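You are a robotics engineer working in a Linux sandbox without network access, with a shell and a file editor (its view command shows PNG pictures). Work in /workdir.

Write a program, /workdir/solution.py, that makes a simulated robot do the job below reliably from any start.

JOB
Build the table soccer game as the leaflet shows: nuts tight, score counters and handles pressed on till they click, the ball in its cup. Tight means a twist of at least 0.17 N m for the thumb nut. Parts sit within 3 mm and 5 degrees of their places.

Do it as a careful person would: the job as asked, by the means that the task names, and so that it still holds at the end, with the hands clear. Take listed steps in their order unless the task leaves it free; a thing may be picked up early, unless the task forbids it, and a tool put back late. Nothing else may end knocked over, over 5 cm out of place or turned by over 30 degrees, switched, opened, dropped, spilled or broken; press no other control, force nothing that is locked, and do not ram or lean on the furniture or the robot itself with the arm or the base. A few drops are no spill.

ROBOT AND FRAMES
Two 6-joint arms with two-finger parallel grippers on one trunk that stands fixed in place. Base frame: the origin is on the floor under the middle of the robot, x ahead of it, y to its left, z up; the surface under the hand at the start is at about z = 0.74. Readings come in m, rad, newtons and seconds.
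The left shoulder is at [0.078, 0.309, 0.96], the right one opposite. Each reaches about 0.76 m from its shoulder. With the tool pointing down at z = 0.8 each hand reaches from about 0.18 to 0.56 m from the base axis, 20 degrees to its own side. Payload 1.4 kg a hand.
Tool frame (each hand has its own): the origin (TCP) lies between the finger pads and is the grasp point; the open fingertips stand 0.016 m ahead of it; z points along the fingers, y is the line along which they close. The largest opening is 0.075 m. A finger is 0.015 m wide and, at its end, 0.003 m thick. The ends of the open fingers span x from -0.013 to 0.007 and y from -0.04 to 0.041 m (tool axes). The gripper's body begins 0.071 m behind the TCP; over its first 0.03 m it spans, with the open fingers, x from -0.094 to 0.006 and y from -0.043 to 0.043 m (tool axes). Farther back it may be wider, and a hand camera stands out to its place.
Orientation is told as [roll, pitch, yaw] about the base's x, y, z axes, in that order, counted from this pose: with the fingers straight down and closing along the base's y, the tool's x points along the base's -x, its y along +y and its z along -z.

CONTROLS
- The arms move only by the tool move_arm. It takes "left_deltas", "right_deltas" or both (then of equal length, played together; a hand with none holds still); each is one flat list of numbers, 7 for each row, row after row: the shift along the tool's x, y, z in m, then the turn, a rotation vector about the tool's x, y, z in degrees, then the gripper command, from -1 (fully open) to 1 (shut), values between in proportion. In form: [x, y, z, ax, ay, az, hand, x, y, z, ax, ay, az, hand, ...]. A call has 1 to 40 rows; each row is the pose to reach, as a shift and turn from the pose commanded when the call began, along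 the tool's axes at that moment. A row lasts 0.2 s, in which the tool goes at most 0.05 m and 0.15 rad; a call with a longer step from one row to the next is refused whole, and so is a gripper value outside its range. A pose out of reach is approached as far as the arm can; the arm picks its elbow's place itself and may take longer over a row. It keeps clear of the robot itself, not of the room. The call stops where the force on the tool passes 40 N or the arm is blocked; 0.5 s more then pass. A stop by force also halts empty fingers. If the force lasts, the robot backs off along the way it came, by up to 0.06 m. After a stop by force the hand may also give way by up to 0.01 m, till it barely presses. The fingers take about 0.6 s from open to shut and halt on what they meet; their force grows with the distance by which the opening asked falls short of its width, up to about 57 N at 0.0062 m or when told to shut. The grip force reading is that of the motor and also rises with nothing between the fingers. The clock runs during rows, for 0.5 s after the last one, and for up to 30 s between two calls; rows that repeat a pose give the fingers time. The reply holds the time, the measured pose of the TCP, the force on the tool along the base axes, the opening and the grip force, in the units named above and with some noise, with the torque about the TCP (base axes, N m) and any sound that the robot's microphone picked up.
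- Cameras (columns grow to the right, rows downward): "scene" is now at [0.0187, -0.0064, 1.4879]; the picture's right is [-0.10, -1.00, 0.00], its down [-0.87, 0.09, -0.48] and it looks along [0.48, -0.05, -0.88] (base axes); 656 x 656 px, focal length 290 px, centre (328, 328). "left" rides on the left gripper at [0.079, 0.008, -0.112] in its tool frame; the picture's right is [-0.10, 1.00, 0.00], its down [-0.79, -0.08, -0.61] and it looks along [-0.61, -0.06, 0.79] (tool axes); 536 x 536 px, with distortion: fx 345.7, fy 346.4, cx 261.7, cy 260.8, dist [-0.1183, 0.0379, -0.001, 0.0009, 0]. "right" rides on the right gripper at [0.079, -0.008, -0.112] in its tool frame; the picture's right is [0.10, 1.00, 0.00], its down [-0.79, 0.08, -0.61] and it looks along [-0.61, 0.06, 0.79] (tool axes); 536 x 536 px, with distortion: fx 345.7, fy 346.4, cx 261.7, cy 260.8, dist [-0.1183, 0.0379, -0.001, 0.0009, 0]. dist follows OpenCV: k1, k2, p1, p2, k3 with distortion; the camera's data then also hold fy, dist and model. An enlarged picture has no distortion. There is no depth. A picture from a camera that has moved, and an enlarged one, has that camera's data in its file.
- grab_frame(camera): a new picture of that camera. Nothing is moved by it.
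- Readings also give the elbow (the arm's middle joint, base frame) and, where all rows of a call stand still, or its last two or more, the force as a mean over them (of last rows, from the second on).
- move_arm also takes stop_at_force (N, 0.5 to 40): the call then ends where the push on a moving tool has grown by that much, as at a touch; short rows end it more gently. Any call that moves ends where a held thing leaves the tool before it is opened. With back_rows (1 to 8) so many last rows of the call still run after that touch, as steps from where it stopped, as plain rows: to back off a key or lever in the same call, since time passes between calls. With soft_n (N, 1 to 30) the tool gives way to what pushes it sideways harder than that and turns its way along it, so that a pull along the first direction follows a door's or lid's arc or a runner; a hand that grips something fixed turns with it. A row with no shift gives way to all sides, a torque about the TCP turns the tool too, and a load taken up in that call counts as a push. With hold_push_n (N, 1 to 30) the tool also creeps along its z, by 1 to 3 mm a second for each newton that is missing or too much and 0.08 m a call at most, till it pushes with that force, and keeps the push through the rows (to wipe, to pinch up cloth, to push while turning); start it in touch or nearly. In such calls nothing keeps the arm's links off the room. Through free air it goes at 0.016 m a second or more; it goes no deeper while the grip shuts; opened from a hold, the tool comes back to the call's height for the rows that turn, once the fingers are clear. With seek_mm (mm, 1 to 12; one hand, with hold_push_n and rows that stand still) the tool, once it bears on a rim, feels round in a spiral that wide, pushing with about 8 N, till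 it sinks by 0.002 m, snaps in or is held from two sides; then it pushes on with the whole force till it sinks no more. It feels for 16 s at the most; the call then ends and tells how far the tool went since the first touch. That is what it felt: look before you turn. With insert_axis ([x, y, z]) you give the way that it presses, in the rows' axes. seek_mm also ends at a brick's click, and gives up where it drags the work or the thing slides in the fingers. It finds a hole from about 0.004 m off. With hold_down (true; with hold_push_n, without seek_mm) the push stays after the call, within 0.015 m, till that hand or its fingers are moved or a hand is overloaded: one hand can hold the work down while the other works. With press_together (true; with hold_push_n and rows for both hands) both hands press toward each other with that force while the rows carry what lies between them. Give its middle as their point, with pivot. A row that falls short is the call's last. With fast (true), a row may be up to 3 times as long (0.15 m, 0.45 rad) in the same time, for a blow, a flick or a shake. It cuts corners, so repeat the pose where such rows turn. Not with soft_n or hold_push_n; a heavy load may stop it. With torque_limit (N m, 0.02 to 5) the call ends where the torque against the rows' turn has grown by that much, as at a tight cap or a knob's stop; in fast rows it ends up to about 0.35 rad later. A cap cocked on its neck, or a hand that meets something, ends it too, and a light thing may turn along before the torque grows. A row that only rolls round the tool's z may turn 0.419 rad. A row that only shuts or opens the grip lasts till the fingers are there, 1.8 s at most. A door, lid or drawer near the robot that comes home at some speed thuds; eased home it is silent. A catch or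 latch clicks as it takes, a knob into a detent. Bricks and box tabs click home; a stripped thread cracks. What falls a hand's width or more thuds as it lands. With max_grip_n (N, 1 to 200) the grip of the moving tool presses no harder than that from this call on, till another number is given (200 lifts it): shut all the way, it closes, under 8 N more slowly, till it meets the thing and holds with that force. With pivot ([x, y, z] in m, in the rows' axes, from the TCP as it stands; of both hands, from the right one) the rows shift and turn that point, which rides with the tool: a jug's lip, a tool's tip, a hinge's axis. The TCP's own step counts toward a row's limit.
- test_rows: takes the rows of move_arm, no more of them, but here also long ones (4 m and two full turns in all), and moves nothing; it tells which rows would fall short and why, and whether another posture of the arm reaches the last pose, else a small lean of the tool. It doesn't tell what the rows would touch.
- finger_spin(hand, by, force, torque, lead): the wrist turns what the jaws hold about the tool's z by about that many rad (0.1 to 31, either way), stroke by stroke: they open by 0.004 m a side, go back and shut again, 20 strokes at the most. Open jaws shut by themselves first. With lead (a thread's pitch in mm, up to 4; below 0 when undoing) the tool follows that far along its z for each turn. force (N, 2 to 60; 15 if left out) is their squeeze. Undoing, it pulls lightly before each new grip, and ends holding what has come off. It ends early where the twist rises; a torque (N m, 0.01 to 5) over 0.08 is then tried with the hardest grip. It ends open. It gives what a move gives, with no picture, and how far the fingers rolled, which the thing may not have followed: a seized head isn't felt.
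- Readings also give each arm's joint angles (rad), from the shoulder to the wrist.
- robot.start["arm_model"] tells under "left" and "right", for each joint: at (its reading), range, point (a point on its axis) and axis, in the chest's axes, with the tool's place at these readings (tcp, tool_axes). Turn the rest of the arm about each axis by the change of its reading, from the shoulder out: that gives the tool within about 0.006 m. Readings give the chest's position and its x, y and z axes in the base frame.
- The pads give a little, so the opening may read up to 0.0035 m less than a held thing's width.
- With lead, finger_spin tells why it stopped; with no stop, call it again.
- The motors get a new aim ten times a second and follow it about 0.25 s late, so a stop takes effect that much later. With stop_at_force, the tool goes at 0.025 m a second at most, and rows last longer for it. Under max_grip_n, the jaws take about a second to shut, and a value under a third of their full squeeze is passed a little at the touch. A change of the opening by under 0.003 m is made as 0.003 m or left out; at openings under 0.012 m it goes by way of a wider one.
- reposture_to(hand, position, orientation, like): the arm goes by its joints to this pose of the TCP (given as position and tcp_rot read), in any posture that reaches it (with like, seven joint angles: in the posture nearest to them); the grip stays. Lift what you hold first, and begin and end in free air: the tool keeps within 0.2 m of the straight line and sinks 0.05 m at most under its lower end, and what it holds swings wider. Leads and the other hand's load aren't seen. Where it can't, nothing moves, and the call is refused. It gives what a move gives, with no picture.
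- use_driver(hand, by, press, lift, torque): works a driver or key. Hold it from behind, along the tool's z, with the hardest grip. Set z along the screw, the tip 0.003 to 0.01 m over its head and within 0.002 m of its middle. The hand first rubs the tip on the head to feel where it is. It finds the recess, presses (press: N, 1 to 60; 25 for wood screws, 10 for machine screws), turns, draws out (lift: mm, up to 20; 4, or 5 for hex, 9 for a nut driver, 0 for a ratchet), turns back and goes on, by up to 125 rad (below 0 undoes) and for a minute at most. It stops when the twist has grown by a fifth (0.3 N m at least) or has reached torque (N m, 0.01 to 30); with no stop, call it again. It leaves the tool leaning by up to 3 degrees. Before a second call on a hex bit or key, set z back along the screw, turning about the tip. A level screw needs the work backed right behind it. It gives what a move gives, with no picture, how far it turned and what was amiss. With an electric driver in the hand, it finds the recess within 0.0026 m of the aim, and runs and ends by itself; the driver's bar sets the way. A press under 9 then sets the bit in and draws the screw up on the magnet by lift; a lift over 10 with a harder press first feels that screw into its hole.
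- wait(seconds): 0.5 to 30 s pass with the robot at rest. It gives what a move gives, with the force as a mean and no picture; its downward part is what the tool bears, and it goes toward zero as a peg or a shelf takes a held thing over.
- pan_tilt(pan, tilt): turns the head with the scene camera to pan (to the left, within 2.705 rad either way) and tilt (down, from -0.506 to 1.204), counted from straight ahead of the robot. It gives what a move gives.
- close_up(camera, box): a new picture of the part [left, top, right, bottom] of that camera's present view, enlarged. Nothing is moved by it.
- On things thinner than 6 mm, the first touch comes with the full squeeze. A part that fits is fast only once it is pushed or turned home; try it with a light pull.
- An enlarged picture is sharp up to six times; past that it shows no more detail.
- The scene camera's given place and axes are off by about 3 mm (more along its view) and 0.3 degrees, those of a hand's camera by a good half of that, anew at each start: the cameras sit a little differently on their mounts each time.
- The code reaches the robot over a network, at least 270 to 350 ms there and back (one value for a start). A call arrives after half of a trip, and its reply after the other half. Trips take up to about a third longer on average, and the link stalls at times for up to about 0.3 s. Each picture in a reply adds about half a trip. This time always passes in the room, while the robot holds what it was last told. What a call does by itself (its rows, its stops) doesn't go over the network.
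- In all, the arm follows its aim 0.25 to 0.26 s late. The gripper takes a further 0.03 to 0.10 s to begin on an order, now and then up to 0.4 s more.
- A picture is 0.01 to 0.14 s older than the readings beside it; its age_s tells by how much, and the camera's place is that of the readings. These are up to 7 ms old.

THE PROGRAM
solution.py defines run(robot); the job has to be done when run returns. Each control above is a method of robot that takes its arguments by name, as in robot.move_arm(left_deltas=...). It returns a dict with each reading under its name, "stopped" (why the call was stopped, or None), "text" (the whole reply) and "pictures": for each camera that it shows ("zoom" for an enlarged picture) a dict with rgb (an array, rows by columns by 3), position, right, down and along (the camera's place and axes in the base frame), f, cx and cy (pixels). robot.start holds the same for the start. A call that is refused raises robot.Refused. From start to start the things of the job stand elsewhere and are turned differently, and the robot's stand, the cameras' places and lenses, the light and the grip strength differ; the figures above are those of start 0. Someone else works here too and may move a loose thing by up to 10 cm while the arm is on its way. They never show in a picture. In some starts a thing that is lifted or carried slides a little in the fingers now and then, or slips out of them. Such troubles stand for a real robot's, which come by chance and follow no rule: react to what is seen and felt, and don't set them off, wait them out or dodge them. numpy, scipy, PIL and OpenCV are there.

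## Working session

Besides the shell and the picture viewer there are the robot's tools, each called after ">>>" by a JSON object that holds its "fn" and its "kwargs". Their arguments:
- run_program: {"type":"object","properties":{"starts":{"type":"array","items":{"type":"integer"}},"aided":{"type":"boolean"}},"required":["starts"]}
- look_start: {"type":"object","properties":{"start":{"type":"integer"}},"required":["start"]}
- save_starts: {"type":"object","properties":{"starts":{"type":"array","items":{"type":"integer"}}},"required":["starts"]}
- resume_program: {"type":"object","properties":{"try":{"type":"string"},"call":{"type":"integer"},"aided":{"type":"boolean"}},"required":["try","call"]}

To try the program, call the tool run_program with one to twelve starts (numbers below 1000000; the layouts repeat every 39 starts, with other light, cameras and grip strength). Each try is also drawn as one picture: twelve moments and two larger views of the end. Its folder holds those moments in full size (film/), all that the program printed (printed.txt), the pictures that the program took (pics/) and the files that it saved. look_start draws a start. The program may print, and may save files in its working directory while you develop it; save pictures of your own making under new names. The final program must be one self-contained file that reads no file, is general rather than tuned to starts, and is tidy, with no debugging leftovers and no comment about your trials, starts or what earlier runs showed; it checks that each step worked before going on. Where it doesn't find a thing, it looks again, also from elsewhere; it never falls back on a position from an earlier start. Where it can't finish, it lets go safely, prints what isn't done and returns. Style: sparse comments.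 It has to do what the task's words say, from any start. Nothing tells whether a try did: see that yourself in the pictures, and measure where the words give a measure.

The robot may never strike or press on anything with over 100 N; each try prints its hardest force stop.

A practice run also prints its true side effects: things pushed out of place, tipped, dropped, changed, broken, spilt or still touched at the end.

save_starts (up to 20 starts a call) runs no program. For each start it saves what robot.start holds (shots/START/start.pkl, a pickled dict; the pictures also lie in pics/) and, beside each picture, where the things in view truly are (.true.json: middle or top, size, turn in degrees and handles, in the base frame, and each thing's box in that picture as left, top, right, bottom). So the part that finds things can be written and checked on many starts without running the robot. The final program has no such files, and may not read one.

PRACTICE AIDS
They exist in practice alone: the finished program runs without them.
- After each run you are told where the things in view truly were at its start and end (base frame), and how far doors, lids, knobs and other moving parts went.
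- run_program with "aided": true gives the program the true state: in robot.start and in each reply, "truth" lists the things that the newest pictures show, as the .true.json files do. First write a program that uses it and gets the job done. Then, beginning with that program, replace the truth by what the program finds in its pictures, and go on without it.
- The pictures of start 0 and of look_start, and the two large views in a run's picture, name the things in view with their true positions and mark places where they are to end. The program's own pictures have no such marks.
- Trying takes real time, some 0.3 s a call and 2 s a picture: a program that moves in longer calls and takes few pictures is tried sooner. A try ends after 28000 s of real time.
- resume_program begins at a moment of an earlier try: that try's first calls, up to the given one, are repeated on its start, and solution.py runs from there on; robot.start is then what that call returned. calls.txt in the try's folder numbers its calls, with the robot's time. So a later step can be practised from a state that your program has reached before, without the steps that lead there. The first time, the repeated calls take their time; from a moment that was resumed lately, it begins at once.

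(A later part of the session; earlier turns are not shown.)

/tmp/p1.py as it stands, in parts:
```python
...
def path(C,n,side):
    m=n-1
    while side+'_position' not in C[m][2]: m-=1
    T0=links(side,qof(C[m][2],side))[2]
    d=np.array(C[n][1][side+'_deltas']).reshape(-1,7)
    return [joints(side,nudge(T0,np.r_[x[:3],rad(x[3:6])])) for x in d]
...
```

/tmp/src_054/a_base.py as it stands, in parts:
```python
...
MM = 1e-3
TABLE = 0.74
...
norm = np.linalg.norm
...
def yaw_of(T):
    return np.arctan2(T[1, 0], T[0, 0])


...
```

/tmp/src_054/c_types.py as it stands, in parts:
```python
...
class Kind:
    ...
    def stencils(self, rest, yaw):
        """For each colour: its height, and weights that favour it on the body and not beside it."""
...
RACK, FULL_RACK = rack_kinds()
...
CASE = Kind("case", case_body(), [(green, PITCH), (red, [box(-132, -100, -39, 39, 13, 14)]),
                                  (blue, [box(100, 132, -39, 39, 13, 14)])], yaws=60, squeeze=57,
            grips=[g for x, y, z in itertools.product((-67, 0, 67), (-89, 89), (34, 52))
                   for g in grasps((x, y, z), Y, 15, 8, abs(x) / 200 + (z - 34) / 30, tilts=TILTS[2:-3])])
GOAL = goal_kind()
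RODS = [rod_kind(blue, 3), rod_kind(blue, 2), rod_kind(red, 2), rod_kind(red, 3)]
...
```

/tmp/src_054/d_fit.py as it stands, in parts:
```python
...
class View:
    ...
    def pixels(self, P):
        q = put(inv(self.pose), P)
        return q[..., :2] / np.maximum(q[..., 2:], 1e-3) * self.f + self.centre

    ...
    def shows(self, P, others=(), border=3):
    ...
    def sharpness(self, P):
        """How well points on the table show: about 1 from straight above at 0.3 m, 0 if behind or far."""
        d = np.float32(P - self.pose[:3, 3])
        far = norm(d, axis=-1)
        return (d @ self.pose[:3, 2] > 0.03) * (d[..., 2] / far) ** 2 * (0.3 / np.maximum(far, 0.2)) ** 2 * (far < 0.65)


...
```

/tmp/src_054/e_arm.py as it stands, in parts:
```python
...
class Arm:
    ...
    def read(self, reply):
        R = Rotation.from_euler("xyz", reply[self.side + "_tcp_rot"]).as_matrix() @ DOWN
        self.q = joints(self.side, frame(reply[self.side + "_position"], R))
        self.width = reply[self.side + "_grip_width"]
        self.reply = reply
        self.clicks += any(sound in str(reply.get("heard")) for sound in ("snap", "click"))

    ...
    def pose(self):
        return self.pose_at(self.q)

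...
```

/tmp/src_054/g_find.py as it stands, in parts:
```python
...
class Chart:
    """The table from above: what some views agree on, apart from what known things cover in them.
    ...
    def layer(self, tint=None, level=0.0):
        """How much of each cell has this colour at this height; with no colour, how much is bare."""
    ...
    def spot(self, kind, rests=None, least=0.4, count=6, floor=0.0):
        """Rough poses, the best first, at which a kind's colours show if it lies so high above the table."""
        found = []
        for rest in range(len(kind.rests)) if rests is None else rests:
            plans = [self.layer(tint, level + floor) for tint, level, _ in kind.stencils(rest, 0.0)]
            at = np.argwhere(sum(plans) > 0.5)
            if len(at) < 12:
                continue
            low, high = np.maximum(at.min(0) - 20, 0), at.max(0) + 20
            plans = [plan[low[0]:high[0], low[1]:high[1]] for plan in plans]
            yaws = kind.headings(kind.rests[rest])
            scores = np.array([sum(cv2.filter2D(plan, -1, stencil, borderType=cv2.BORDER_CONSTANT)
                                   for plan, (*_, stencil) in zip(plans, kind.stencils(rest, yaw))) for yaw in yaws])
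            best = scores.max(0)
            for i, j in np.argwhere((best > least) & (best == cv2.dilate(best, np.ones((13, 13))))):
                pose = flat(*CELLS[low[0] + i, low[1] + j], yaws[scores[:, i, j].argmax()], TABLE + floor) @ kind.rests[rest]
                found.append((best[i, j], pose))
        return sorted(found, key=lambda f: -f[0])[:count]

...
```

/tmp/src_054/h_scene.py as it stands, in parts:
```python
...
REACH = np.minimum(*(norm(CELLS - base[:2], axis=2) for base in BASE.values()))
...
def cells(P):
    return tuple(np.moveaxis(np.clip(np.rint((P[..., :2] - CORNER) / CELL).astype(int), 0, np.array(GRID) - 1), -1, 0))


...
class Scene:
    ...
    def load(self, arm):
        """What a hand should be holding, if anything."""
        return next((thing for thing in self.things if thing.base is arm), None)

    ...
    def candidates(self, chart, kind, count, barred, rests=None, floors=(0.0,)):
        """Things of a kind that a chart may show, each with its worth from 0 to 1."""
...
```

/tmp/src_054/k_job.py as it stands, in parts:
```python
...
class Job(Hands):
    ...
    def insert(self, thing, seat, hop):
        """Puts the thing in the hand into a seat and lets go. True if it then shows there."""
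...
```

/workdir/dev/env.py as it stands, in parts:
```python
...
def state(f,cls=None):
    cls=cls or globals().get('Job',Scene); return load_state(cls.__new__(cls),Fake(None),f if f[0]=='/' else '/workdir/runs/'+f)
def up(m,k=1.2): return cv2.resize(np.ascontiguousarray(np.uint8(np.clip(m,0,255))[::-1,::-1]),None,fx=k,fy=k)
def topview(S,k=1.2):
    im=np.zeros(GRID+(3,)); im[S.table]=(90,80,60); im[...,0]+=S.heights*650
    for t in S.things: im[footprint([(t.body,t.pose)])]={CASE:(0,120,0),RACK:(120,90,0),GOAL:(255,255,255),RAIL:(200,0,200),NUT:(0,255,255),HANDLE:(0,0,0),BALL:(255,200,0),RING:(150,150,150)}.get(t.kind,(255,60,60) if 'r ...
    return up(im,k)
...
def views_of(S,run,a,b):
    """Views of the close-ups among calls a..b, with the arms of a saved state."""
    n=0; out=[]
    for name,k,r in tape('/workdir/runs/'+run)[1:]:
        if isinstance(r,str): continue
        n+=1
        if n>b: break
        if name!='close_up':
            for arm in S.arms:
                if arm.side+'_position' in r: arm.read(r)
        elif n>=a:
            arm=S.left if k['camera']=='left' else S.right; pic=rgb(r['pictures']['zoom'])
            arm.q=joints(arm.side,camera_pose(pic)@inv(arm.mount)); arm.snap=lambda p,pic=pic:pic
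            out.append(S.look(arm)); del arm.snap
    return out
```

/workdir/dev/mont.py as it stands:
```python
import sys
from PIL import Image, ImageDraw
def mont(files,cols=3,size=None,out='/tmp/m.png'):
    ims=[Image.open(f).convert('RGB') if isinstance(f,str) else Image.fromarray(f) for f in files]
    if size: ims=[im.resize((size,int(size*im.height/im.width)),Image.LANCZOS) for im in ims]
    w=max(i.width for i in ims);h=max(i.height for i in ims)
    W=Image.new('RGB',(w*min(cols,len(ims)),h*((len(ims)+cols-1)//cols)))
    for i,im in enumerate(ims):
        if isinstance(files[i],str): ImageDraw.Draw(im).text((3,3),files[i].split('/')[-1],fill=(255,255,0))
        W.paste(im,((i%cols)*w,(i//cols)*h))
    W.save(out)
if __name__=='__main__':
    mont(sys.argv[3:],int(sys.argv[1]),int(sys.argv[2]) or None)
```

```bash
cd /workdir/dev; cat ../runs/055_start159/log.txt | grep -a found; cat > /tmp/g1.py <<'E'
import sys; sys.path.insert(0,'/workdir/dev')
from env import *
S=state('055_start159/'+os.path.basename(sorted(glob.glob('/workdir/runs/055_start159/state*.pkl'))[0]))
print(len(S.album)); p=np.array([.73,-.235,TABLE+.02])
print('height there',S.heights[cells(p)], S.table[cells(p)])
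known=[(t.body,t.pose,2*MM) for t in S.things if t.kind in (CASE,RACK,*RODS)]
C=Chart(S.album,known)
ims=[]
for v in S.album:
    u=v.pixels(p)
    if v.shows(p[None]).all():
        print(u, norm(v.pose[:3,3]-p), v.sharpness(p[None]))
        a,b=np.int32(u); im=np.pad(v.image,((100,100),(100,100),(0,0)))[b:b+200,a:a+200]; ims.append(cv2.resize(im,None,fx=1.5,fy=1.5))
while len(ims)%4: ims.append(ims[0]*0)
cv2.imwrite('/tmp/a.png',np.vstack([np.hstack(ims[i:i+4]) for i in range(0,len(ims),4)])[...,::-1])
sp=C.spot(GOAL,[0],0.15,200,0.0)
for i,(l,T) in enumerate(sp[:70]):
    if norm(T[:2,3]-p[:2])<.04 or i<5: print(i,round(l,2),T[:2,3],np.degrees(yaw_of(T)))
print(len(sp))
for w,t in sorted(S.candidates(C,GOAL,16,REACH>.78,[0]),key=lambda o:-o[0]): print(round(w,2),t.pose[:3,3],np.degrees(yaw_of(t.pose)))
cv2.imwrite('/tmp/b.png',np.vstack([topview(S),np.dstack([up(C.layer(white,.03)*255)]*3)])[...,::-1])
E
OMP_NUM_THREADS=1 python3 /tmp/g1.py; cat ../src/c_types.py ../src/c_tints.py
```

```text
[62 128s] found thumb nut [390.81  23.16] 0 0.7
[62 128s] found ring [ 559.55 -278.42] 0 0.68
[62 128s] found handle [537.34  65.95] 166 0.65
[62 128s] found handle [460.54 129.69] 171 0.65
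[62 128s] found side rail [ 500.94 -380.54] 177 0.64
[62 128s] found thumb nut [683.52  10.5 ] 0 0.62
[62 128s] found goal [ 554.73 -450.68] 79 0.6
[62 128s] found handle [397.6  141.74] 156 0.57
[62 128s] found handle [462.98  33.16] 21 0.54
[62 128s] found ball [ 643.3  -266.45] 0 0.54
[62 128s] found thumb nut [608.41 143.66] 0 0.44
[62 128s] found thumb nut [567.23 214.83] 0 0.42
[62 128s] found side rail [547.94 322.73] 175 0.32
[62 128s] found blue score counter [667.92  62.81] 86 0.29
[62 128s] found goal [ 838.94 -270.31] 173 0.22
[62 128s] found red score counter [650.87 191.52] -5 0.16
29
height there 0.06 True
[ 78.06 130.97] 0.5212300656227946 [0.09]
[235.1  221.09] 0.4886711051846249 [0.05]
[ 95.84 175.61] 0.42962420590364014 [0.09]
[188.04 202.17] 0.6514133140011611 [0.]
[ 17.23 105.64] 0.36524789902635707 [0.29]
[ 78.61 132.72] 0.5233658698628246 [0.15]
[130.54 172.65] 0.6007939301327809 [0.05]
[460.8  260.42] 0.4894223602024428 [0.08]
[337.28 206.7 ] 0.487894160658284 [0.05]
[221.9  211.24] 0.649397574171692 [0.04]
[335.33 200.62] 0.6471684898036549 [0.04]
[205.17 306.54] 0.5931786431640726 [0.04]
0 0.61 [ 0.56 -0.45] 75.0
1 0.53 [0.83 0.08] 0.0
2 0.53 [ 0.72 -0.23] 105.0
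3 0.5 [ 0.82 -0.18] -90.00000000000001
4 0.49 [ 0.72 -0.25] 45.0
12
0.6 [ 0.55 -0.45  0.76] 79.3987893617522
0.22 [ 0.84 -0.27  0.76] 172.53631452264162


# ---------------------------------------------------------------- kinds of things

CELL, CORNER, GRID = 0.0025, np.array([0.1, -0.7]), (300, 570)
CELLS = np.stack(np.meshgrid(*map(np.arange, GRID), indexing="ij"), -1) * CELL + CORNER
GROUND = np.dstack([CELLS, np.full(GRID, TABLE)])
HALF = {axis: turn(np.pi * v) for axis, v in zip("xyz", (X, Y, Z))}


TILTS = (-45, -35, -25, -15, -7, 0, 7, 15, 22, 28, 33, 37)


def grasps(point, across, width, bite=4.0, cost=0.0, down=-Z, tilts=TILTS):
    """Tool poses in a body's frame that pinch it at a point, leaning away from the camera by each tilt."""
    found = []
    for y, tilt in itertools.product((across, -across), rad(tilts)):
        R = np.transpose([np.cross(y, down), y, down]) @ turn(Y * tilt)
        tip = np.array([-5 - 7 * np.clip(tilt / 0.5, -1, 1), 0, 16])
        sink = bite - (7 - abs(tip[0] + 5)) * abs(np.sin(tilt))
        found.append((frame((np.array(point) + down * sink - R @ tip) * MM, R), width * MM, cost + 1.5 * (tilt > 0.6)))
    return found


def all_round(width, bite):
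    return [g for a in range(0, 180, 15) for g in grasps((0, 0, 0), turn(Z * rad(a))[:, 0], width, bite, tilts=(*TILTS, 40))]


class Kind:
    """A body, its coloured patches, the ways it can lie (rests), be let go (poises) and be gripped, and the turns that
    leave it the same (twins). The line along which the fingers close on it may rise by no more than the slope."""

    def __init__(self, name, body, patches, rests=((0, 0, 0),), twins=(), yaws=24, grips=(), squeeze=30, poises=((0, 0, 0),), slope=0.3):
        self.name, self.body, self.yaws, self.squeeze, self.slope = name, body, yaws, squeeze, slope
        self.patches = [(tint, body.solids if solids is None else [s * MM for s in solids]) for tint, solids in patches]
        self.tint = self.patches[0][0] if patches[0][1] is None else None
        self.paint = body if self.tint else Body(patches[0][1], step=100)
        mixes = [np.random.default_rng(0).dirichlet(np.full(s.size // 3, 6 / s.size), 200 // len(self.patches[0][1]))
                 @ s.reshape(-1, 3) for s in self.patches[0][1]]
        self.dots = np.concatenate(mixes)
        self.twins = [np.eye(4)] + [frame(R=R) for R in twins]
        self.rests, self.poises = ([frame(Z * -(body.corners @ turn(rad(w))[2]).min(), turn(rad(w))) for w in turns]
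                                   for turns in (rests, poises))
        self.radius = norm(body.corners, axis=1).max()
        grips = [g for g in grips if hand_at(round(g[1] / MM) + 1).distance(put(inv(g[0]), body.p)).min() > 0]
        self.grasps, self.widths, self.costs = (np.array([g[i] for g in grips]) for i in range(3))

    def settled(self, T):
        """The nearest pose in which it lies on the table."""
        rest = max((rest @ S for rest in self.rests for S in self.twins), key=lambda rest: rest[2, :3] @ T[2, :3])
        R = T[:3, :3] @ rest[:3, :3].T
        return flat(*T[:2, 3], np.arctan2(R[1, 0] - R[0, 1], R[0, 0] + R[1, 1])) @ rest

    def headings(self, T):
        """The turns about the vertical at which it looks different, when it lies like this."""
        repeats = sum(T[2, :3] @ S[:3, :3] @ T[2, :3] > 0.98 for S in self.twins)
        return np.arange(max(self.yaws // repeats, 1)) * 2 * np.pi / self.yaws

    def spread(self, T, mm, degrees, height=1.5, tilt=0.6):
        """The covariance of a pose from which it may have slid and spun on the table."""
        R = np.kron(np.eye(2), T[:3, :3])
        rolled = loose(0, [0, 3 * tilt * (self in RODS), 0])
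        return R.T @ loose([mm, mm, height], [tilt, tilt, degrees * (len(self.headings(T)) > 1)]) @ R + rolled

    @functools.lru_cache(600)
    def stencils(self, rest, yaw):
        """For each colour: its height, and weights that favour it on the body and not beside it."""
        T, half, result = flat(0, 0, yaw, 0) @ self.rests[rest], int(self.radius / CELL) + 5, []
        for tint, solids in self.patches:
            mask, solids = np.zeros((2 * half + 1,) * 2, np.uint8), [put(T, s.reshape(-1, 3)) for s in solids]
            for s in solids:
                cv2.fillConvexPoly(mask, cv2.convexHull(np.int32((s[:, 1::-1] / CELL + half) * 8)), 1, shift=3)
            band = cv2.dilate(mask, np.ones((7, 7))) - cv2.dilate(mask, np.ones((3, 3)))
            level = 0.75 * np.median([s[:, 2].max() for s in solids]) + 0.25 * min(s[:, 2].min() for s in solids)
            result.append((tint, round(level / 0.005) * 0.005, np.float32(mask / mask.sum() - 0.8 * band / band.sum()) / len(self.patches)))
        return result


def rod_kind(team, men):
    """It is gripped by a man, or by the shaft where it lies rolled over."""
    painted, plain = rod_solids(men)
    grips = [g for y in MEN[men] for g in grasps((0, y, 0), X, 10, 4, abs(y - 10) / 100)]
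    for y, roll in itertools.product((-23, 23) if men == 3 else (-47, 0, 47), range(-90, 91, 30)):
        across, _, up = turn(Y * rad(roll)).T
        grips += grasps((0, y, 0), across, 6, 3.5, 2 + abs(y - 10) / 40, -up)
    return Kind(f"{team.__name__} {'attack' if men == 3 else 'defense'} rod", Body(painted + plain),
                [(team, painted)], [(0, 86, 0), (0, -86, 0), (0, 0, 0)], yaws=120, grips=grips)


def counter_kind(team):
    painted, plain = counter_solids()
    grips = [g for y in (0, -36, 36) for g in grasps((0, y, 6), X, 13.8, 3.5, abs(y) / 15)]
    grips += [g for y in (-33, 0, 33) for g in grasps((0, y, 11.8), Z, 23.7, 4, abs(y) / 100, X)]
    for T, width, cost in grasps((0, 0, 0), Y, 70.8, 0, 1.5, X, (-45, -38, -30, 30, 38, 45)):
        tips = put(T, np.array([(-12, 0, 16), (2, 0, 16)]) * MM)
        if T[2, 2] < 0:
            grips.append((shifted(T, [5.3 * MM - tips[:, 0].max(), 0, 11.8 * MM - tips[:, 2].min()]), width, cost))
    body = Body(painted + plain, [e for y in (42, -42) for z in (-0.1, 9.9) for e in circle(3.1, (0, y, z))], step=3)
    return Kind(f"{team.__name__} score counter", body, [(team, painted)], [(0, 90, 0), (0, 0, 0)], [HALF["z"]], 48, grips, 50,
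                [(0, lean, 0) for lean in (0, 90, 12, 20, 27)])


def goal_kind():
    """Besides the grip that sets it in, it has some on its side walls, clear of the flanges, that can right it."""
    grips = grasps((0, 0, 12), X, 30, 6)
    for side, lean in itertools.product((1, -1), rad(range(0, 181, 15))):
        for T, width, cost in grasps((0, 0, 0), Y, 60, 0, 1.5, -turn(Y * lean * side)[:, 2], [0]):
            tips = put(T, np.array([(-12, 0, 16), (2, 0, 16)]) * MM)
            grips.append((shifted(T, [side * (5 * MM - (side * tips[:, 0]).min()), 0, 0.003 * np.cos(lean) - tips[:, 2].mean()]), width, cost))
    rests = [(0, 0, 0), (0, 90, 0), (0, -90, 0), (180, 0, 0)]
    return Kind("goal", goal_body(), [(white, None)], rests, grips=grips, squeeze=20, poises=rests[:1] + rests[:3])


def rail_kind():
    """One that stands on edge is gripped by its faces, and set down leaning so far that it falls flat."""
    grips = [(G, width, (x / 130) ** 2 + 1.5 * (x * G[0, 0] < 40))
             for x in (-100, -68, -34, 0, 34, 68, 100) for G, width, _ in grasps((x, 0, 0), Y, 18, 4)]
    grips += [g for x in (-60, 0, 60) for side in (1, -1) for g in grasps((x, 9 * side, 0), Z, 12, 7, abs(x) / 50, -side * Y, (-25, -7, 0, 15, 28))]
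    body = Body([box(-150, 150, -9, 9, -6, 6)], [e for x in (132, -132) for z in (6.05, -6.05) for e in circle(3.7, (x, 0, z))])
    return Kind("side rail", body, [(brown, None)], [(0, 0, 0), (90, 0, 0)], HALF.values(), 90, grips, 57,
                [(roll, 0, 0) for roll in (0, 0, 0, 0, 0, 0, 42, -42)], 0.75)


def rack_kinds():
    walls = mirrored(slotted_wall(90, RACKED, 42, 49), 1) + mirrored([box(31, 40, -83, 83, 0, 7)], 0)
    rods = [[[s + [x, 0, 45] for s in group] for group in rod_solids(men)] for x, men in zip(RACKED, (3, 2, 2, 3))]
    full = Body(walls + [s for rod in rods for group in rod for s in group], step=5)
    patches = [(blue, rods[0][0] + rods[1][0]), (red, rods[2][0] + rods[3][0])]
    return Kind("rack", Body(walls), patches), Kind("rack", full, patches, yaws=60)


RACKED = (-67.5, -22.5, 22.5, 67.5)
SPUN = [turn(Z * rad(a)) for a in range(15, 360, 15)]
RACK, FULL_RACK = rack_kinds()
PITCH = [box(-98, 98, -42, 42, 14.1, 14.4)] + mirrored([box(-138, 138, 42, 83, 14.1, 14.4)], 1)
CASE = Kind("case", case_body(), [(green, PITCH), (red, [box(-132, -100, -39, 39, 13, 14)]),
                                  (blue, [box(100, 132, -39, 39, 13, 14)])], yaws=60, squeeze=57,
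            grips=[g for x, y, z in itertools.product((-67, 0, 67), (-89, 89), (34, 52))
                   for g in grasps((x, y, z), Y, 15, 8, abs(x) / 200 + (z - 34) / 30, tilts=TILTS[2:-3])])
GOAL = goal_kind()
RODS = [rod_kind(blue, 3), rod_kind(blue, 2), rod_kind(red, 2), rod_kind(red, 3)]
RAIL = rail_kind()
NUT = Kind("thumb nut", Body([lathe([(-6, 11.6), (-5, 12.3), (4.5, 12.3), (6, 11)], sides=24)],
                             circle(3.35, (0, 0, 6.05)) + circle(3.35, (0, 0, -6.05)), step=2),
           [(dark, None)], [(0, 0, 0), (0, 90, 0)], SPUN, poises=[(0, lean, 0) for lean in (0, 0, 0, 0, 22, 90)],
           grips=all_round(24.6, 3.5) + grasps((0, 0, 0), Y, 24.6, 3.5, 3, X, (-50, -45, -38, -32, 32, 38)))
RING = Kind("ring", Body([lathe([(-5, 16.5), (5, 16.5)], sides=24)], circle(8, (0, 0, 5.05)), step=2), [(dark, None)], yaws=1)
HANDLE = Kind("handle", Body([lathe([(-31, 8.6), (-27.7, 10.84), (27.7, 10.84), (31, 8.6)], axis=1, sides=8)],
                             circle(3.1, (0, -31.05, 0), 1), step=2),
              [(dark, None)], squeeze=57, grips=grasps((0, 0, 0), X, 20, 7) + grasps((0, 0, 0), Y, 62, 7, 0.6))
COUNTERS = [counter_kind(red), counter_kind(blue)]
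BALL = Kind("ball", Body([sphere(11.1, (0, 0, 0), 24)], step=2), [(orange, None)], twins=SPUN, yaws=1,
            grips=all_round(22, 4.5), squeeze=15)
LOOSE = {GOAL: 2, RAIL: 2, HANDLE: 4, NUT: 4, RING: 1, BALL: 1, COUNTERS[0]: 1, COUNTERS[1]: 1}


# ---------------------------------------------------------------- colours, each from 0 to 1

WOOD = np.float32([170, 141, 109])


def above(x, level, soft):
    return np.clip((x - level) / soft + 0.5, 0, 1)


def below(x, level, soft):
    return above(level, x, soft)


def ratios(c):
    r, g, b = np.moveaxis(np.float32(c) + 6, -1, 0)
    return np.log(r / g), np.log(g / b), np.maximum(np.maximum(r, g), b) - 6


def green(c):
    rg, gb, light = ratios(c)
    return below(rg, -0.2, 0.1) * above(gb, 0.1, 0.1) * above(light, 35, 10)


def red(c):
    rg, gb, light = ratios(c)
    return above(rg, 0.65, 0.2) * above(rg - 2 * gb, 0.2, 0.2) * above(light, 55, 20)


def blue(c):
    rg, gb, light = ratios(c)
    return below(rg + gb, -0.4, 0.2) * below(gb, -0.2, 0.1) * above(light, 45, 20)


def dark(c):
    rg, gb, light = ratios(c)
    grey = below(np.abs(rg + gb), 0.3, 0.15) * below(np.abs(rg), 0.2, 0.1)
    return np.maximum(grey * below(light, 120, 30), below(light, 40, 16) * below(np.abs(rg), 0.3, 0.1))


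def white(c):
    rg, gb, light = ratios(c)
    return above(light, 115, 40) * below(np.abs(rg + gb), 0.26, 0.12) * below(np.abs(rg), 0.17, 0.08)


def brown(c):
    rg, gb, light = ratios(c)
    return above(rg - gb, 0.03, 0.07) * above(rg, 0.18, 0.08) * below(rg, 0.7, 0.2) * below(light, 148, 24)


def orange(c):
    rg, gb, light = ratios(c)
    sunlit = above(gb - 2 * rg, 0.13, 0.12) * above(rg, 0, 0.06) * above(light, 168, 16)
    return np.maximum(above(gb, 0.82, 0.24) * above(rg, 0.2, 0.1) * above(light, 35, 15), sunlit)


def glare(c):
    rg, gb, light = ratios(c)
    return below(np.abs(rg + gb + 0.12), 0.3, 0.1) * below(np.abs(rg), 0.15, 0.08) * above(light, 90, 20)


def wood(c):
    rg, gb, light = ratios(c)
    hue = below(np.abs(rg - 0.17), 0.2, 0.05) * below(np.abs(gb - 0.24), 0.23, 0.05) * above(gb - rg, -0.06, 0.04)
    return hue * above(light, 85, 20)


def bare(raw, levelled):
    (rg, gb, light), (raw_rg, raw_gb, raw_light) = ratios(levelled), ratios(raw)
    warm = raw_rg + raw_gb > np.interp(raw_light, (200, 235), (0.23, 0.08))
    return (np.abs(rg - 0.2) < 0.1) & (np.abs(gb - 0.28) < 0.15) & (light > 115) & warm & (raw_light > 90)
```

View /tmp/a.png

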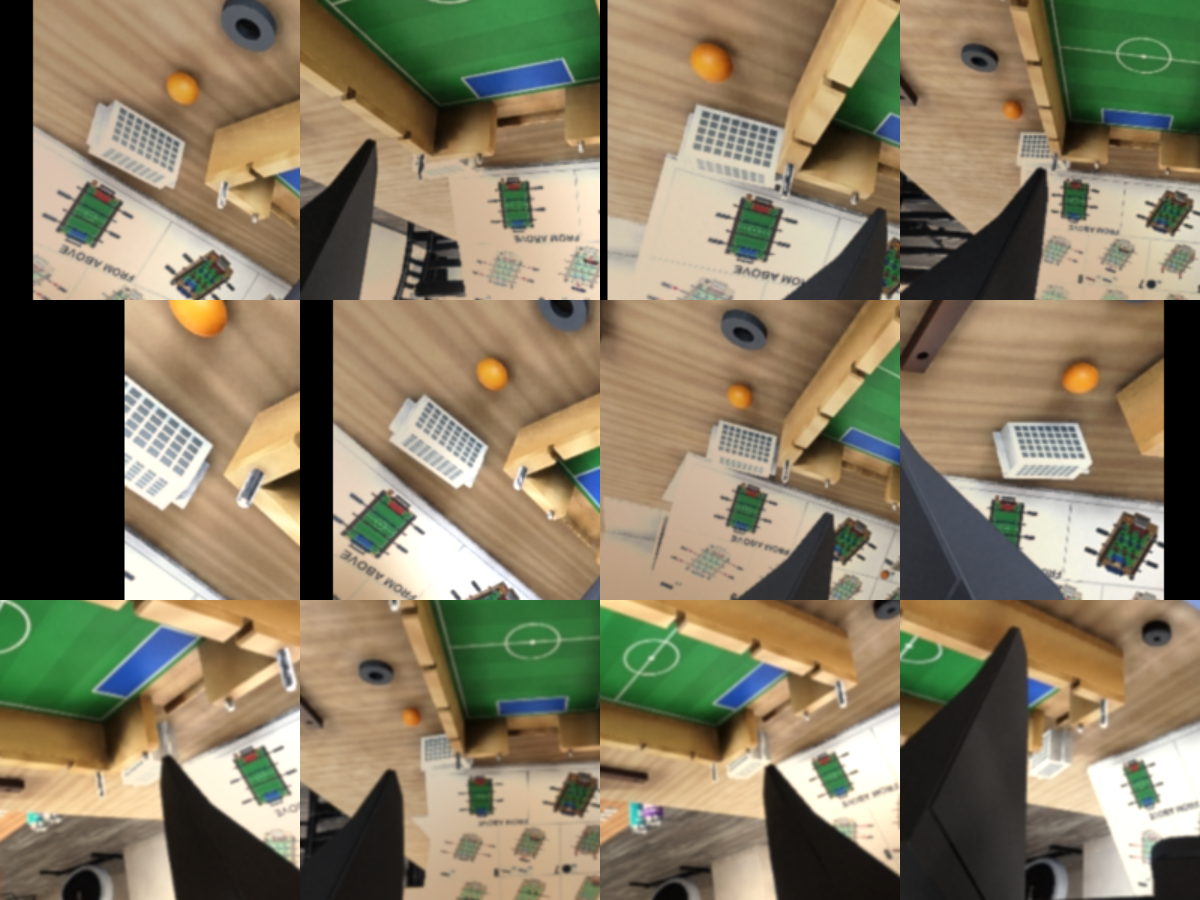

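View /tmp/b.png

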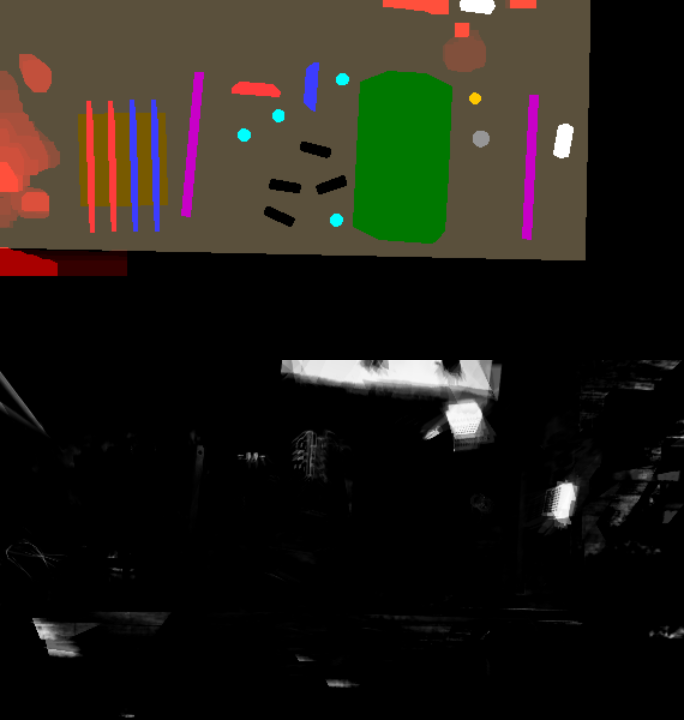

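```bash
cd /workdir/dev; cat > /tmp/g2.py <<'E'
import sys; sys.path.insert(0,'/workdir/dev')
from env import *
import env
LAY=pickle.load(open('/workdir/dev/layouts.pkl','rb'))
if sys.argv[1]=='r':
    print(sorted((round(float(REACH[cells(np.array(t['centre']))]),3),s,t['name']) for s in LAY for t in LAY[s] if 'rod' not in t['name'][-4:])[-25:])
    fs=[f for d in sorted(glob.glob('/workdir/runs/*')) for f in sorted(glob.glob(d+'/state*.pkl'))[:1] if os.path.getsize(f)>3e6]
    print(len(fs),' '.join(f.split('/')[3] for f in fs)); sys.exit()
E
OMP_NUM_THREADS=1 python3 /tmp/g2.py r; df -h /workdir | tail -1
```

```text
[(0.56, 18, 'small ball'), (0.561, 14, 'thumb nut'), (0.57, 25, 'side rail'), (0.573, 5, 'side rail'), (0.577, 14, 'thumb nut'), (0.577, 17, 'thumb nut'), (0.583, 8, 'thumb nut'), (0.584, 23, 'thumb nut'), (0.585, 3, 'small ball'), (0.588, 26, 'thumb nut'), (0.595, 1, 'thumb nut'), (0.595, 6, 'side rail'), (0.602, 21, 'thumb nut'), (0.605, 18, 'side rail'), (0.609, 20, 'thumb nut'), (0.614, 4, 'thumb nut'), (0.615, 18, 'thumb nut'), (0.625, 20, 'thumb nut'), (0.628, 20, 'thumb nut'), (0.641, 5, 'thumb nut'), (0.674, 3, 'goal'), (0.674, 3, 'thumb nut'), (0.681, 13, 'side rail'), (0.689, 13, 'thumb nut'), (0.71, 10, 'thumb nut')]
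76 041_start0 041_start1 041_start15 041_start3 041_start5 041_start6 042_start10 042_start11 042_start12 042_start13 042_start14 042_start17 042_start2 042_start4 042_start7 042_start9 043_start11 043_start3 043_start4 043_start7 043_start9 044_start18 044_start19 044_start20 044_start21 044_start22 044_start23 044_start24 044_start25 044_start26 044_start49 047_start57 047_start58 047_start61 047_start62 048_start40 048_start44 048_start54 048_start55 048_start57 048_start58 048_start61 048_start62 048_start64 048_start65 049_start100 049_start27 049_start28 049_start29 049_start30 049_start31 049_start79 049_start80 049_start83 049_start96 052_start121 052_start122 052_start123 052_start124 052_start125 052_start126 052_start127 052_start128 052_start129 052_start130 053_start131 053_start132 053_start133 053_start134 053_start135 053_start136 053_start137 053_start138 053_start139 053_start140 055_start159
/dev/vda        252G   21G   61G  26% /
```

```bash
cd /workdir/dev; cat > /tmp/g3.py <<'E'
import sys; sys.path.insert(0,'/workdir/dev')
from env import *
import env, inspect
src=open('/workdir/src/g_find.py').read()
old=Chart.spot
new_src=src.replace("plans = [self.layer(tint, level + floor) for tint, level, _ in kind.stencils(rest, 0.0)]","plans = [np.minimum(self.layer(tint, level + floor + 0.005), self.layer(tint, floor + 0.005)) for tint, level, _ in kind.stencils(rest, 0.0)]")
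g=dict(vars(env)); exec(new_src,g); new=g['Chart'].spot
for r in sys.argv[1:]:
    try: S=state(r+'/'+os.path.basename(sorted(glob.glob(f'/workdir/runs/{r}/state*.pkl'))[0]))
    except Exception as e: print(r,'x',e); continue
    for v in S.album:
        if not hasattr(v,'clipped'): v.clipped=np.zeros(v.image.shape[:2],np.uint8)
    known=[(t.body,t.pose,2*MM) for t in S.things if t.kind in (CASE,RACK,*RODS)]
    C=Chart(S.album,known); out=[]
    for f in (old,new):
        Chart.spot=f; got=[]
        for w,t in sorted(S.candidates(C,GOAL,16,REACH>.78,[0]),key=lambda o:-o[0]):
            if all(norm(t.pose[:2,3]-u.pose[:2,3])>.03 for _,u in got): got.append((w,t))
        out.append(' '.join('%.2f(%d,%d,%d)'%(w,*t.pose[:2,3]*1000,np.degrees(yaw_of(t.pose))%180) for w,t in got[:3]))
    print(r,' | '.join(out),flush=True)
E
(OMP_NUM_THREADS=1 timeout 280 python3 /tmp/g3.py 055_start159 043_start3 042_start10 042_start13 044_start18 044_start19 044_start20 044_start21 044_start22 044_start23 044_start24 044_start25 044_start26 049_start27 049_start28 049_start29 049_start30 049_start31 > /tmp/o1 2>&1 &
OMP_NUM_THREADS=1 timeout 280 python3 /tmp/g3.py 052_start12{1,2,3,4,5,6,7,8,9} 052_start130 053_start13{1,2,3,4,5,6,7,8,9} > /tmp/o2 2>&1; wait); cat /tmp/o1 /tmp/o2
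```

```text
055_start159 0.60(554,-450,79) 0.22(838,-270,172) | 0.55(554,-451,79) 0.32(729,-245,6) 0.22(838,-270,172)
043_start3 0.54(556,-451,79) 0.32(736,-242,6) | 0.54(556,-451,79) 0.31(736,-241,7)
042_start10 0.64(519,-54,77) 0.57(444,-353,105) | 0.64(519,-54,77) 0.57(444,-353,105)
042_start13 0.63(282,-65,169) 0.52(425,-338,120) | 0.63(282,-65,169) 0.49(425,-338,119)
044_start18 0.58(304,-223,8) 0.47(418,-368,162) | 0.58(304,-223,8) 0.47(418,-368,162)
044_start19 0.54(308,-463,57) 0.41(237,-301,59) | 0.54(308,-463,57) 0.41(237,-301,59)
044_start20 0.56(270,-317,73) 0.49(354,-440,56) | 0.56(270,-317,73) 0.49(354,-440,56)
044_start21 0.60(560,-324,120) 0.54(502,-460,18) | 0.54(502,-460,18) 0.53(560,-324,120)
044_start22 0.68(249,-368,92) 0.44(502,-359,69) | 0.68(249,-368,92) 0.45(502,-359,69)
044_start23 0.54(341,-358,93) 0.37(294,-526,98) | 0.51(341,-359,93)
044_start24 0.65(257,-342,88) 0.58(350,-332,178) | 0.65(257,-342,88) 0.58(350,-332,178)
044_start25 0.39(298,-363,25) 0.36(401,-366,169) | 0.39(298,-363,25) 0.36(401,-366,169)
044_start26 0.60(269,-399,81) 0.59(538,-390,15) | 0.60(269,-399,81) 0.59(538,-390,15)
049_start27 0.61(505,-401,14) 0.32(298,-399,64) | 0.61(505,-401,14) 0.32(298,-399,64)
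049_start28 0.60(317,-361,148) 0.49(454,-467,15) | 0.60(317,-361,148) 0.49(454,-467,15)
049_start29 0.54(275,-317,179) 0.36(297,-385,89) | 0.60(275,-316,179) 0.41(297,-385,89)
049_start30 0.64(443,-459,74) 0.48(290,-311,170) | 0.64(443,-459,74) 0.48(290,-311,170) 0.19(751,111,179)
049_start31 0.57(375,-354,47) 0.53(305,-310,179) | 0.57(375,-354,47) 0.53(305,-310,179) 0.19(741,91,178)
052_start121 0.52(334,-346,162) 0.43(612,-355,11) | 0.52(334,-346,162) 0.43(612,-355,11)
052_start122 0.37(357,-298,176) 0.36(297,-318,172) | 0.36(297,-318,172) 0.18(357,-298,176)
052_start123 0.49(463,-402,165) 0.42(405,-506,70) | 0.49(463,-402,165) 0.40(405,-506,70)
052_start124 0.49(256,-300,69) 0.45(374,-292,22) | 0.48(256,-300,69) 0.45(374,-292,22)
052_start125 0.61(255,-156,172) 0.41(529,-338,124) | 0.61(255,-156,172) 0.41(529,-338,124)
052_start126 0.54(590,-314,130) 0.46(374,-336,59) | 0.63(590,-314,129) 0.46(374,-336,59) 0.18(744,30,166)
052_start127 0.58(518,-56,77) 0.57(443,-354,104) | 0.58(518,-56,77) 0.57(443,-354,104)
052_start128 0.46(370,-286,120) 0.40(405,-466,17) | 0.46(370,-286,120) 0.40(405,-466,17)
052_start129 0.66(389,-264,159) 0.53(508,-419,108) | 0.56(389,-264,159) 0.53(508,-419,108)
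052_start130 0.66(281,-64,169) 0.51(426,-333,120) | 0.61(282,-64,169) 0.58(426,-333,120)
053_start131 0.57(290,-283,13) 0.49(403,-477,110) | 0.57(290,-283,13) 0.49(403,-477,110)
053_start132 0.55(508,-553,96) 0.49(499,-496,100) | 0.55(508,-553,96) 0.49(499,-496,100) 0.19(769,-335,171)
053_start133 0.65(305,-97,16) 0.62(351,-258,82) | 0.68(307,-96,16) 0.62(351,-258,82)
053_start134 0.41(296,-43,114) 0.29(379,-337,39) | 0.51(296,-43,114) 0.29(379,-337,39)
053_start135 0.57(305,-222,8) 0.52(419,-370,162) | 0.57(305,-222,8) 0.52(419,-370,162)
053_start136 0.67(238,-300,60) 0.41(307,-463,57) | 0.67(238,-300,60) 0.41(307,-463,57)
053_start137 0.59(270,-317,73) 0.33(355,-440,58) | 0.59(270,-317,73) 0.33(355,-440,58)
053_start138 0.53(561,-322,121) 0.46(503,-457,18) | 0.47(561,-322,121) 0.46(503,-457,18)
053_start139 0.65(251,-367,93) 0.47(502,-358,70) | 0.65(251,-367,93) 0.47(502,-358,70)
```

```bash
cd /workdir/dev; cat > /tmp/g4.py <<'E'
import sys; sys.path.insert(0,'/workdir/dev')
from env import *
d='/workdir/runs/054_start160/'
L=open(d+'calls.txt').read().split('\n'); print(L[:4])
ims=[]; p=np.array([.416,-.43,.75])
for f in sorted(glob.glob(d+'pics/*_zoom.json'),key=lambda f:int(os.path.basename(f).split('_')[0])):
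    j=json.load(open(f)); n=int(os.path.basename(f).split('_')[0])
    q=np.array([j['right'],j['down'],j['along']])@(p-j['position'])
    u=q[:2]/q[2]*j['f']+[j['cx'],j['cy']]
    im=Image.open(f[:-5]+'.png')
    if q[2]>0 and norm(q)<.33 and np.all(u>0) and np.all(u<im.size) and n>100: ims.append((n,np.array(im.convert('RGB').resize((300,300)))))
print([n for n,_ in ims])
A=[cv2.putText(im.copy(),str(n),(5,25),0,.8,(255,0,255),2) for n,im in ims][:24]
while len(A)%6: A.append(A[0]*0)
cv2.imwrite('/tmp/a.png',np.vstack([np.hstack(A[i:i+6]) for i in range(0,len(A),6)])[...,::-1])
E
OMP_NUM_THREADS=1 python3 /tmp/g4.py; grep -an "side rail" ../runs/054_start160/printed.txt | cut -c1-150 | head -70
```

```text
['1 0.2 s close_up', '2 2.6 s move_arm', '3 3.7 s reposture_to', '4 7.9 s move_arm']
[355, 357, 434, 451, 453, 459, 461, 515, 518, 524, 526, 530, 532, 537, 538, 540, 541, 544, 545, 547, 548, 553, 554, 699, 908, 919, 929, 939, 949, 959, 970, 980, 990, 1000, 1010, 1041, 1644, 1645, 1647, 1650, 1653, 1656, 1659, 1662, 1665, 1668, 1671, 1674, 1680, 1683, 1740, 1741, 1743, 1744]
1:found side rail [386.63 280.76] 177 0.63
12:found side rail [ 416.55 -437.26] -2 0.43
214:route side rail 1 hops 4.7 left 30 checks [ 351.87 -104.8 ] tilts 0.0 0.0
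215:route side rail 1 hops 2.8 right 6 checks [ 351.87 -104.8 ] tilts 0.0 0.0
216:  fit side rail [-1.38  0.32  0.55  0.01  0.22  0.3 ] 0.54 = 0.29 1 36
217:  fit side rail [-1.4   0.33  0.52  0.01  0.22  0.3 ] 0.54 = 0.29 1 36
218:TROUBLE a side rail was not found
219:side rail: a side rail was not found
221:route side rail 1 hops 4.7 left 30 checks [ 350.05 -103.79] tilts 0.0 0.0
222:  fit side rail [-1.16  1.56 -0.77 -0.05  0.17 -0.3 ] 0.86 = 0.73 1 90
223:  fit side rail [-0.8  -1.37 -0.22  0.02 -0.16  0.33] 0.86 = 0.73 1 75
225:  fit side rail [ 0.7  -0.29  0.16  0.02 -0.13  0.04] 0.84 = 0.7 1 74
230:  fit side rail [-0.79  1.77  0.29 -0.05  0.31 -0.3 ] 0.82 = 0.73 0.92 86
232:  fit side rail [-0.83  1.68  0.28 -0.07  0.28 -0.24] 0.8 = 0.7 0.92 83
235:  fit side rail [-0.83  1.66  0.5  -0.05  0.4  -0.22] 0.79 = 0.7 0.9 82
238:  fit side rail [-0.83  1.6   0.46 -0.04  0.47 -0.17] 0.76 = 0.68 0.86 80
243:  fit side rail [ 0.46 -1.38  0.19  0.62  0.3   0.17] 0.9 = 0.82 1 150
244:  fit side rail [ 0.44 -1.41  1.15  0.99  1.01  0.21] 0.91 = 0.83 1 150
245:seated side rail [ 0.46 -1.38  0.19  0.62  0.3   0.17] 0.9
246:DONE side rail
248:  offer side rail [ 409.79 -433.31  746.  ] -2 0.42 0.42 False
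249:  offer side rail [ 411.83 -430.02  749.  ] 178 0.21 0.21 False
250:  offer side rail [ 297.46 -430.28  746.  ] -2 0.2 0.2 False
251:  offer side rail [ 414.93 -436.02  746.  ] -2 0.39 0.39 False
252:found side rail [ 414.93 -436.02  746.  ] -2 0.39
253:route side rail 1 hops 4.0 right 42 checks [ 392.46 -277.6 ] tilts 0.0 0.0
254:  fit side rail [ 0.26 -0.68  0.38  0.01  0.07  0.32] 0.51 = 0.26 1 33
255:  fit side rail [ 0.26 -0.65  0.39  0.01  0.06  0.33] 0.51 = 0.26 1 33
256:TROUBLE a side rail was not found
257:side rail: a side rail was not found
259:  offer side rail [ 413.95 -434.59  746.  ] 178 0.47 0.47 False
260:  offer side rail [ 416.04 -432.59  749.  ] 177 0.26 0.26 False
261:  offer side rail [ 300.18 -431.31  746.  ] -2 0.19 0.19 False
262:  offer side rail [ 310.4  -429.01  749.  ] 178 0.11 0.11 False
263:  offer side rail [ 415.08 -437.08  746.  ] 178 0.52 0.52 False
264:found side rail [ 415.08 -437.08  746.  ] 178 0.52
265:route side rail 1 hops 4.4 right 48 checks [ 388.82 -277.74] tilts 22.0 22.0
266:  fit side rail [ 1.2  -0.27  0.44  0.12 -0.01  0.14] 0.67 = 0.45 1 62
267:  fit side rail [-0.94 -1.86 -0.78  0.04  0.2   0.31] 0.94 = 0.89 1 74
269:  fit side rail [-0.24  0.02 -0.37  0.01  0.    0.04] 0.95 = 0.9 1 77
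274:  fit side rail [-0.05 -0.78 -1.31  0.02 -1.45  0.13] 0.83 = 0.7 1 71
276:  fit side rail [-0.02 -0.6  -0.93 -0.04 -1.    0.08] 0.81 = 0.66 1 67
279:  fit side rail [ 0.02 -0.74 -1.53  0.03 -1.39  0.15] 0.84 = 0.7 1 71
282:  fit side rail [-0.08 -0.71 -1.31 -0.06 -1.24  0.15] 0.83 = 0.68 1 69
287:  fit side rail [ 0.73 -0.75  0.37  0.27  0.03 -0.05] 0.76 = 0.57 1 140
288:  fit side rail [ 0.83 -0.73  0.89  0.26  0.33 -0.06] 0.75 = 0.57 1 141
289:seated side rail [ 0.73 -0.75  0.37  0.27  0.03 -0.05] 0.76
290:DONE side rail
```

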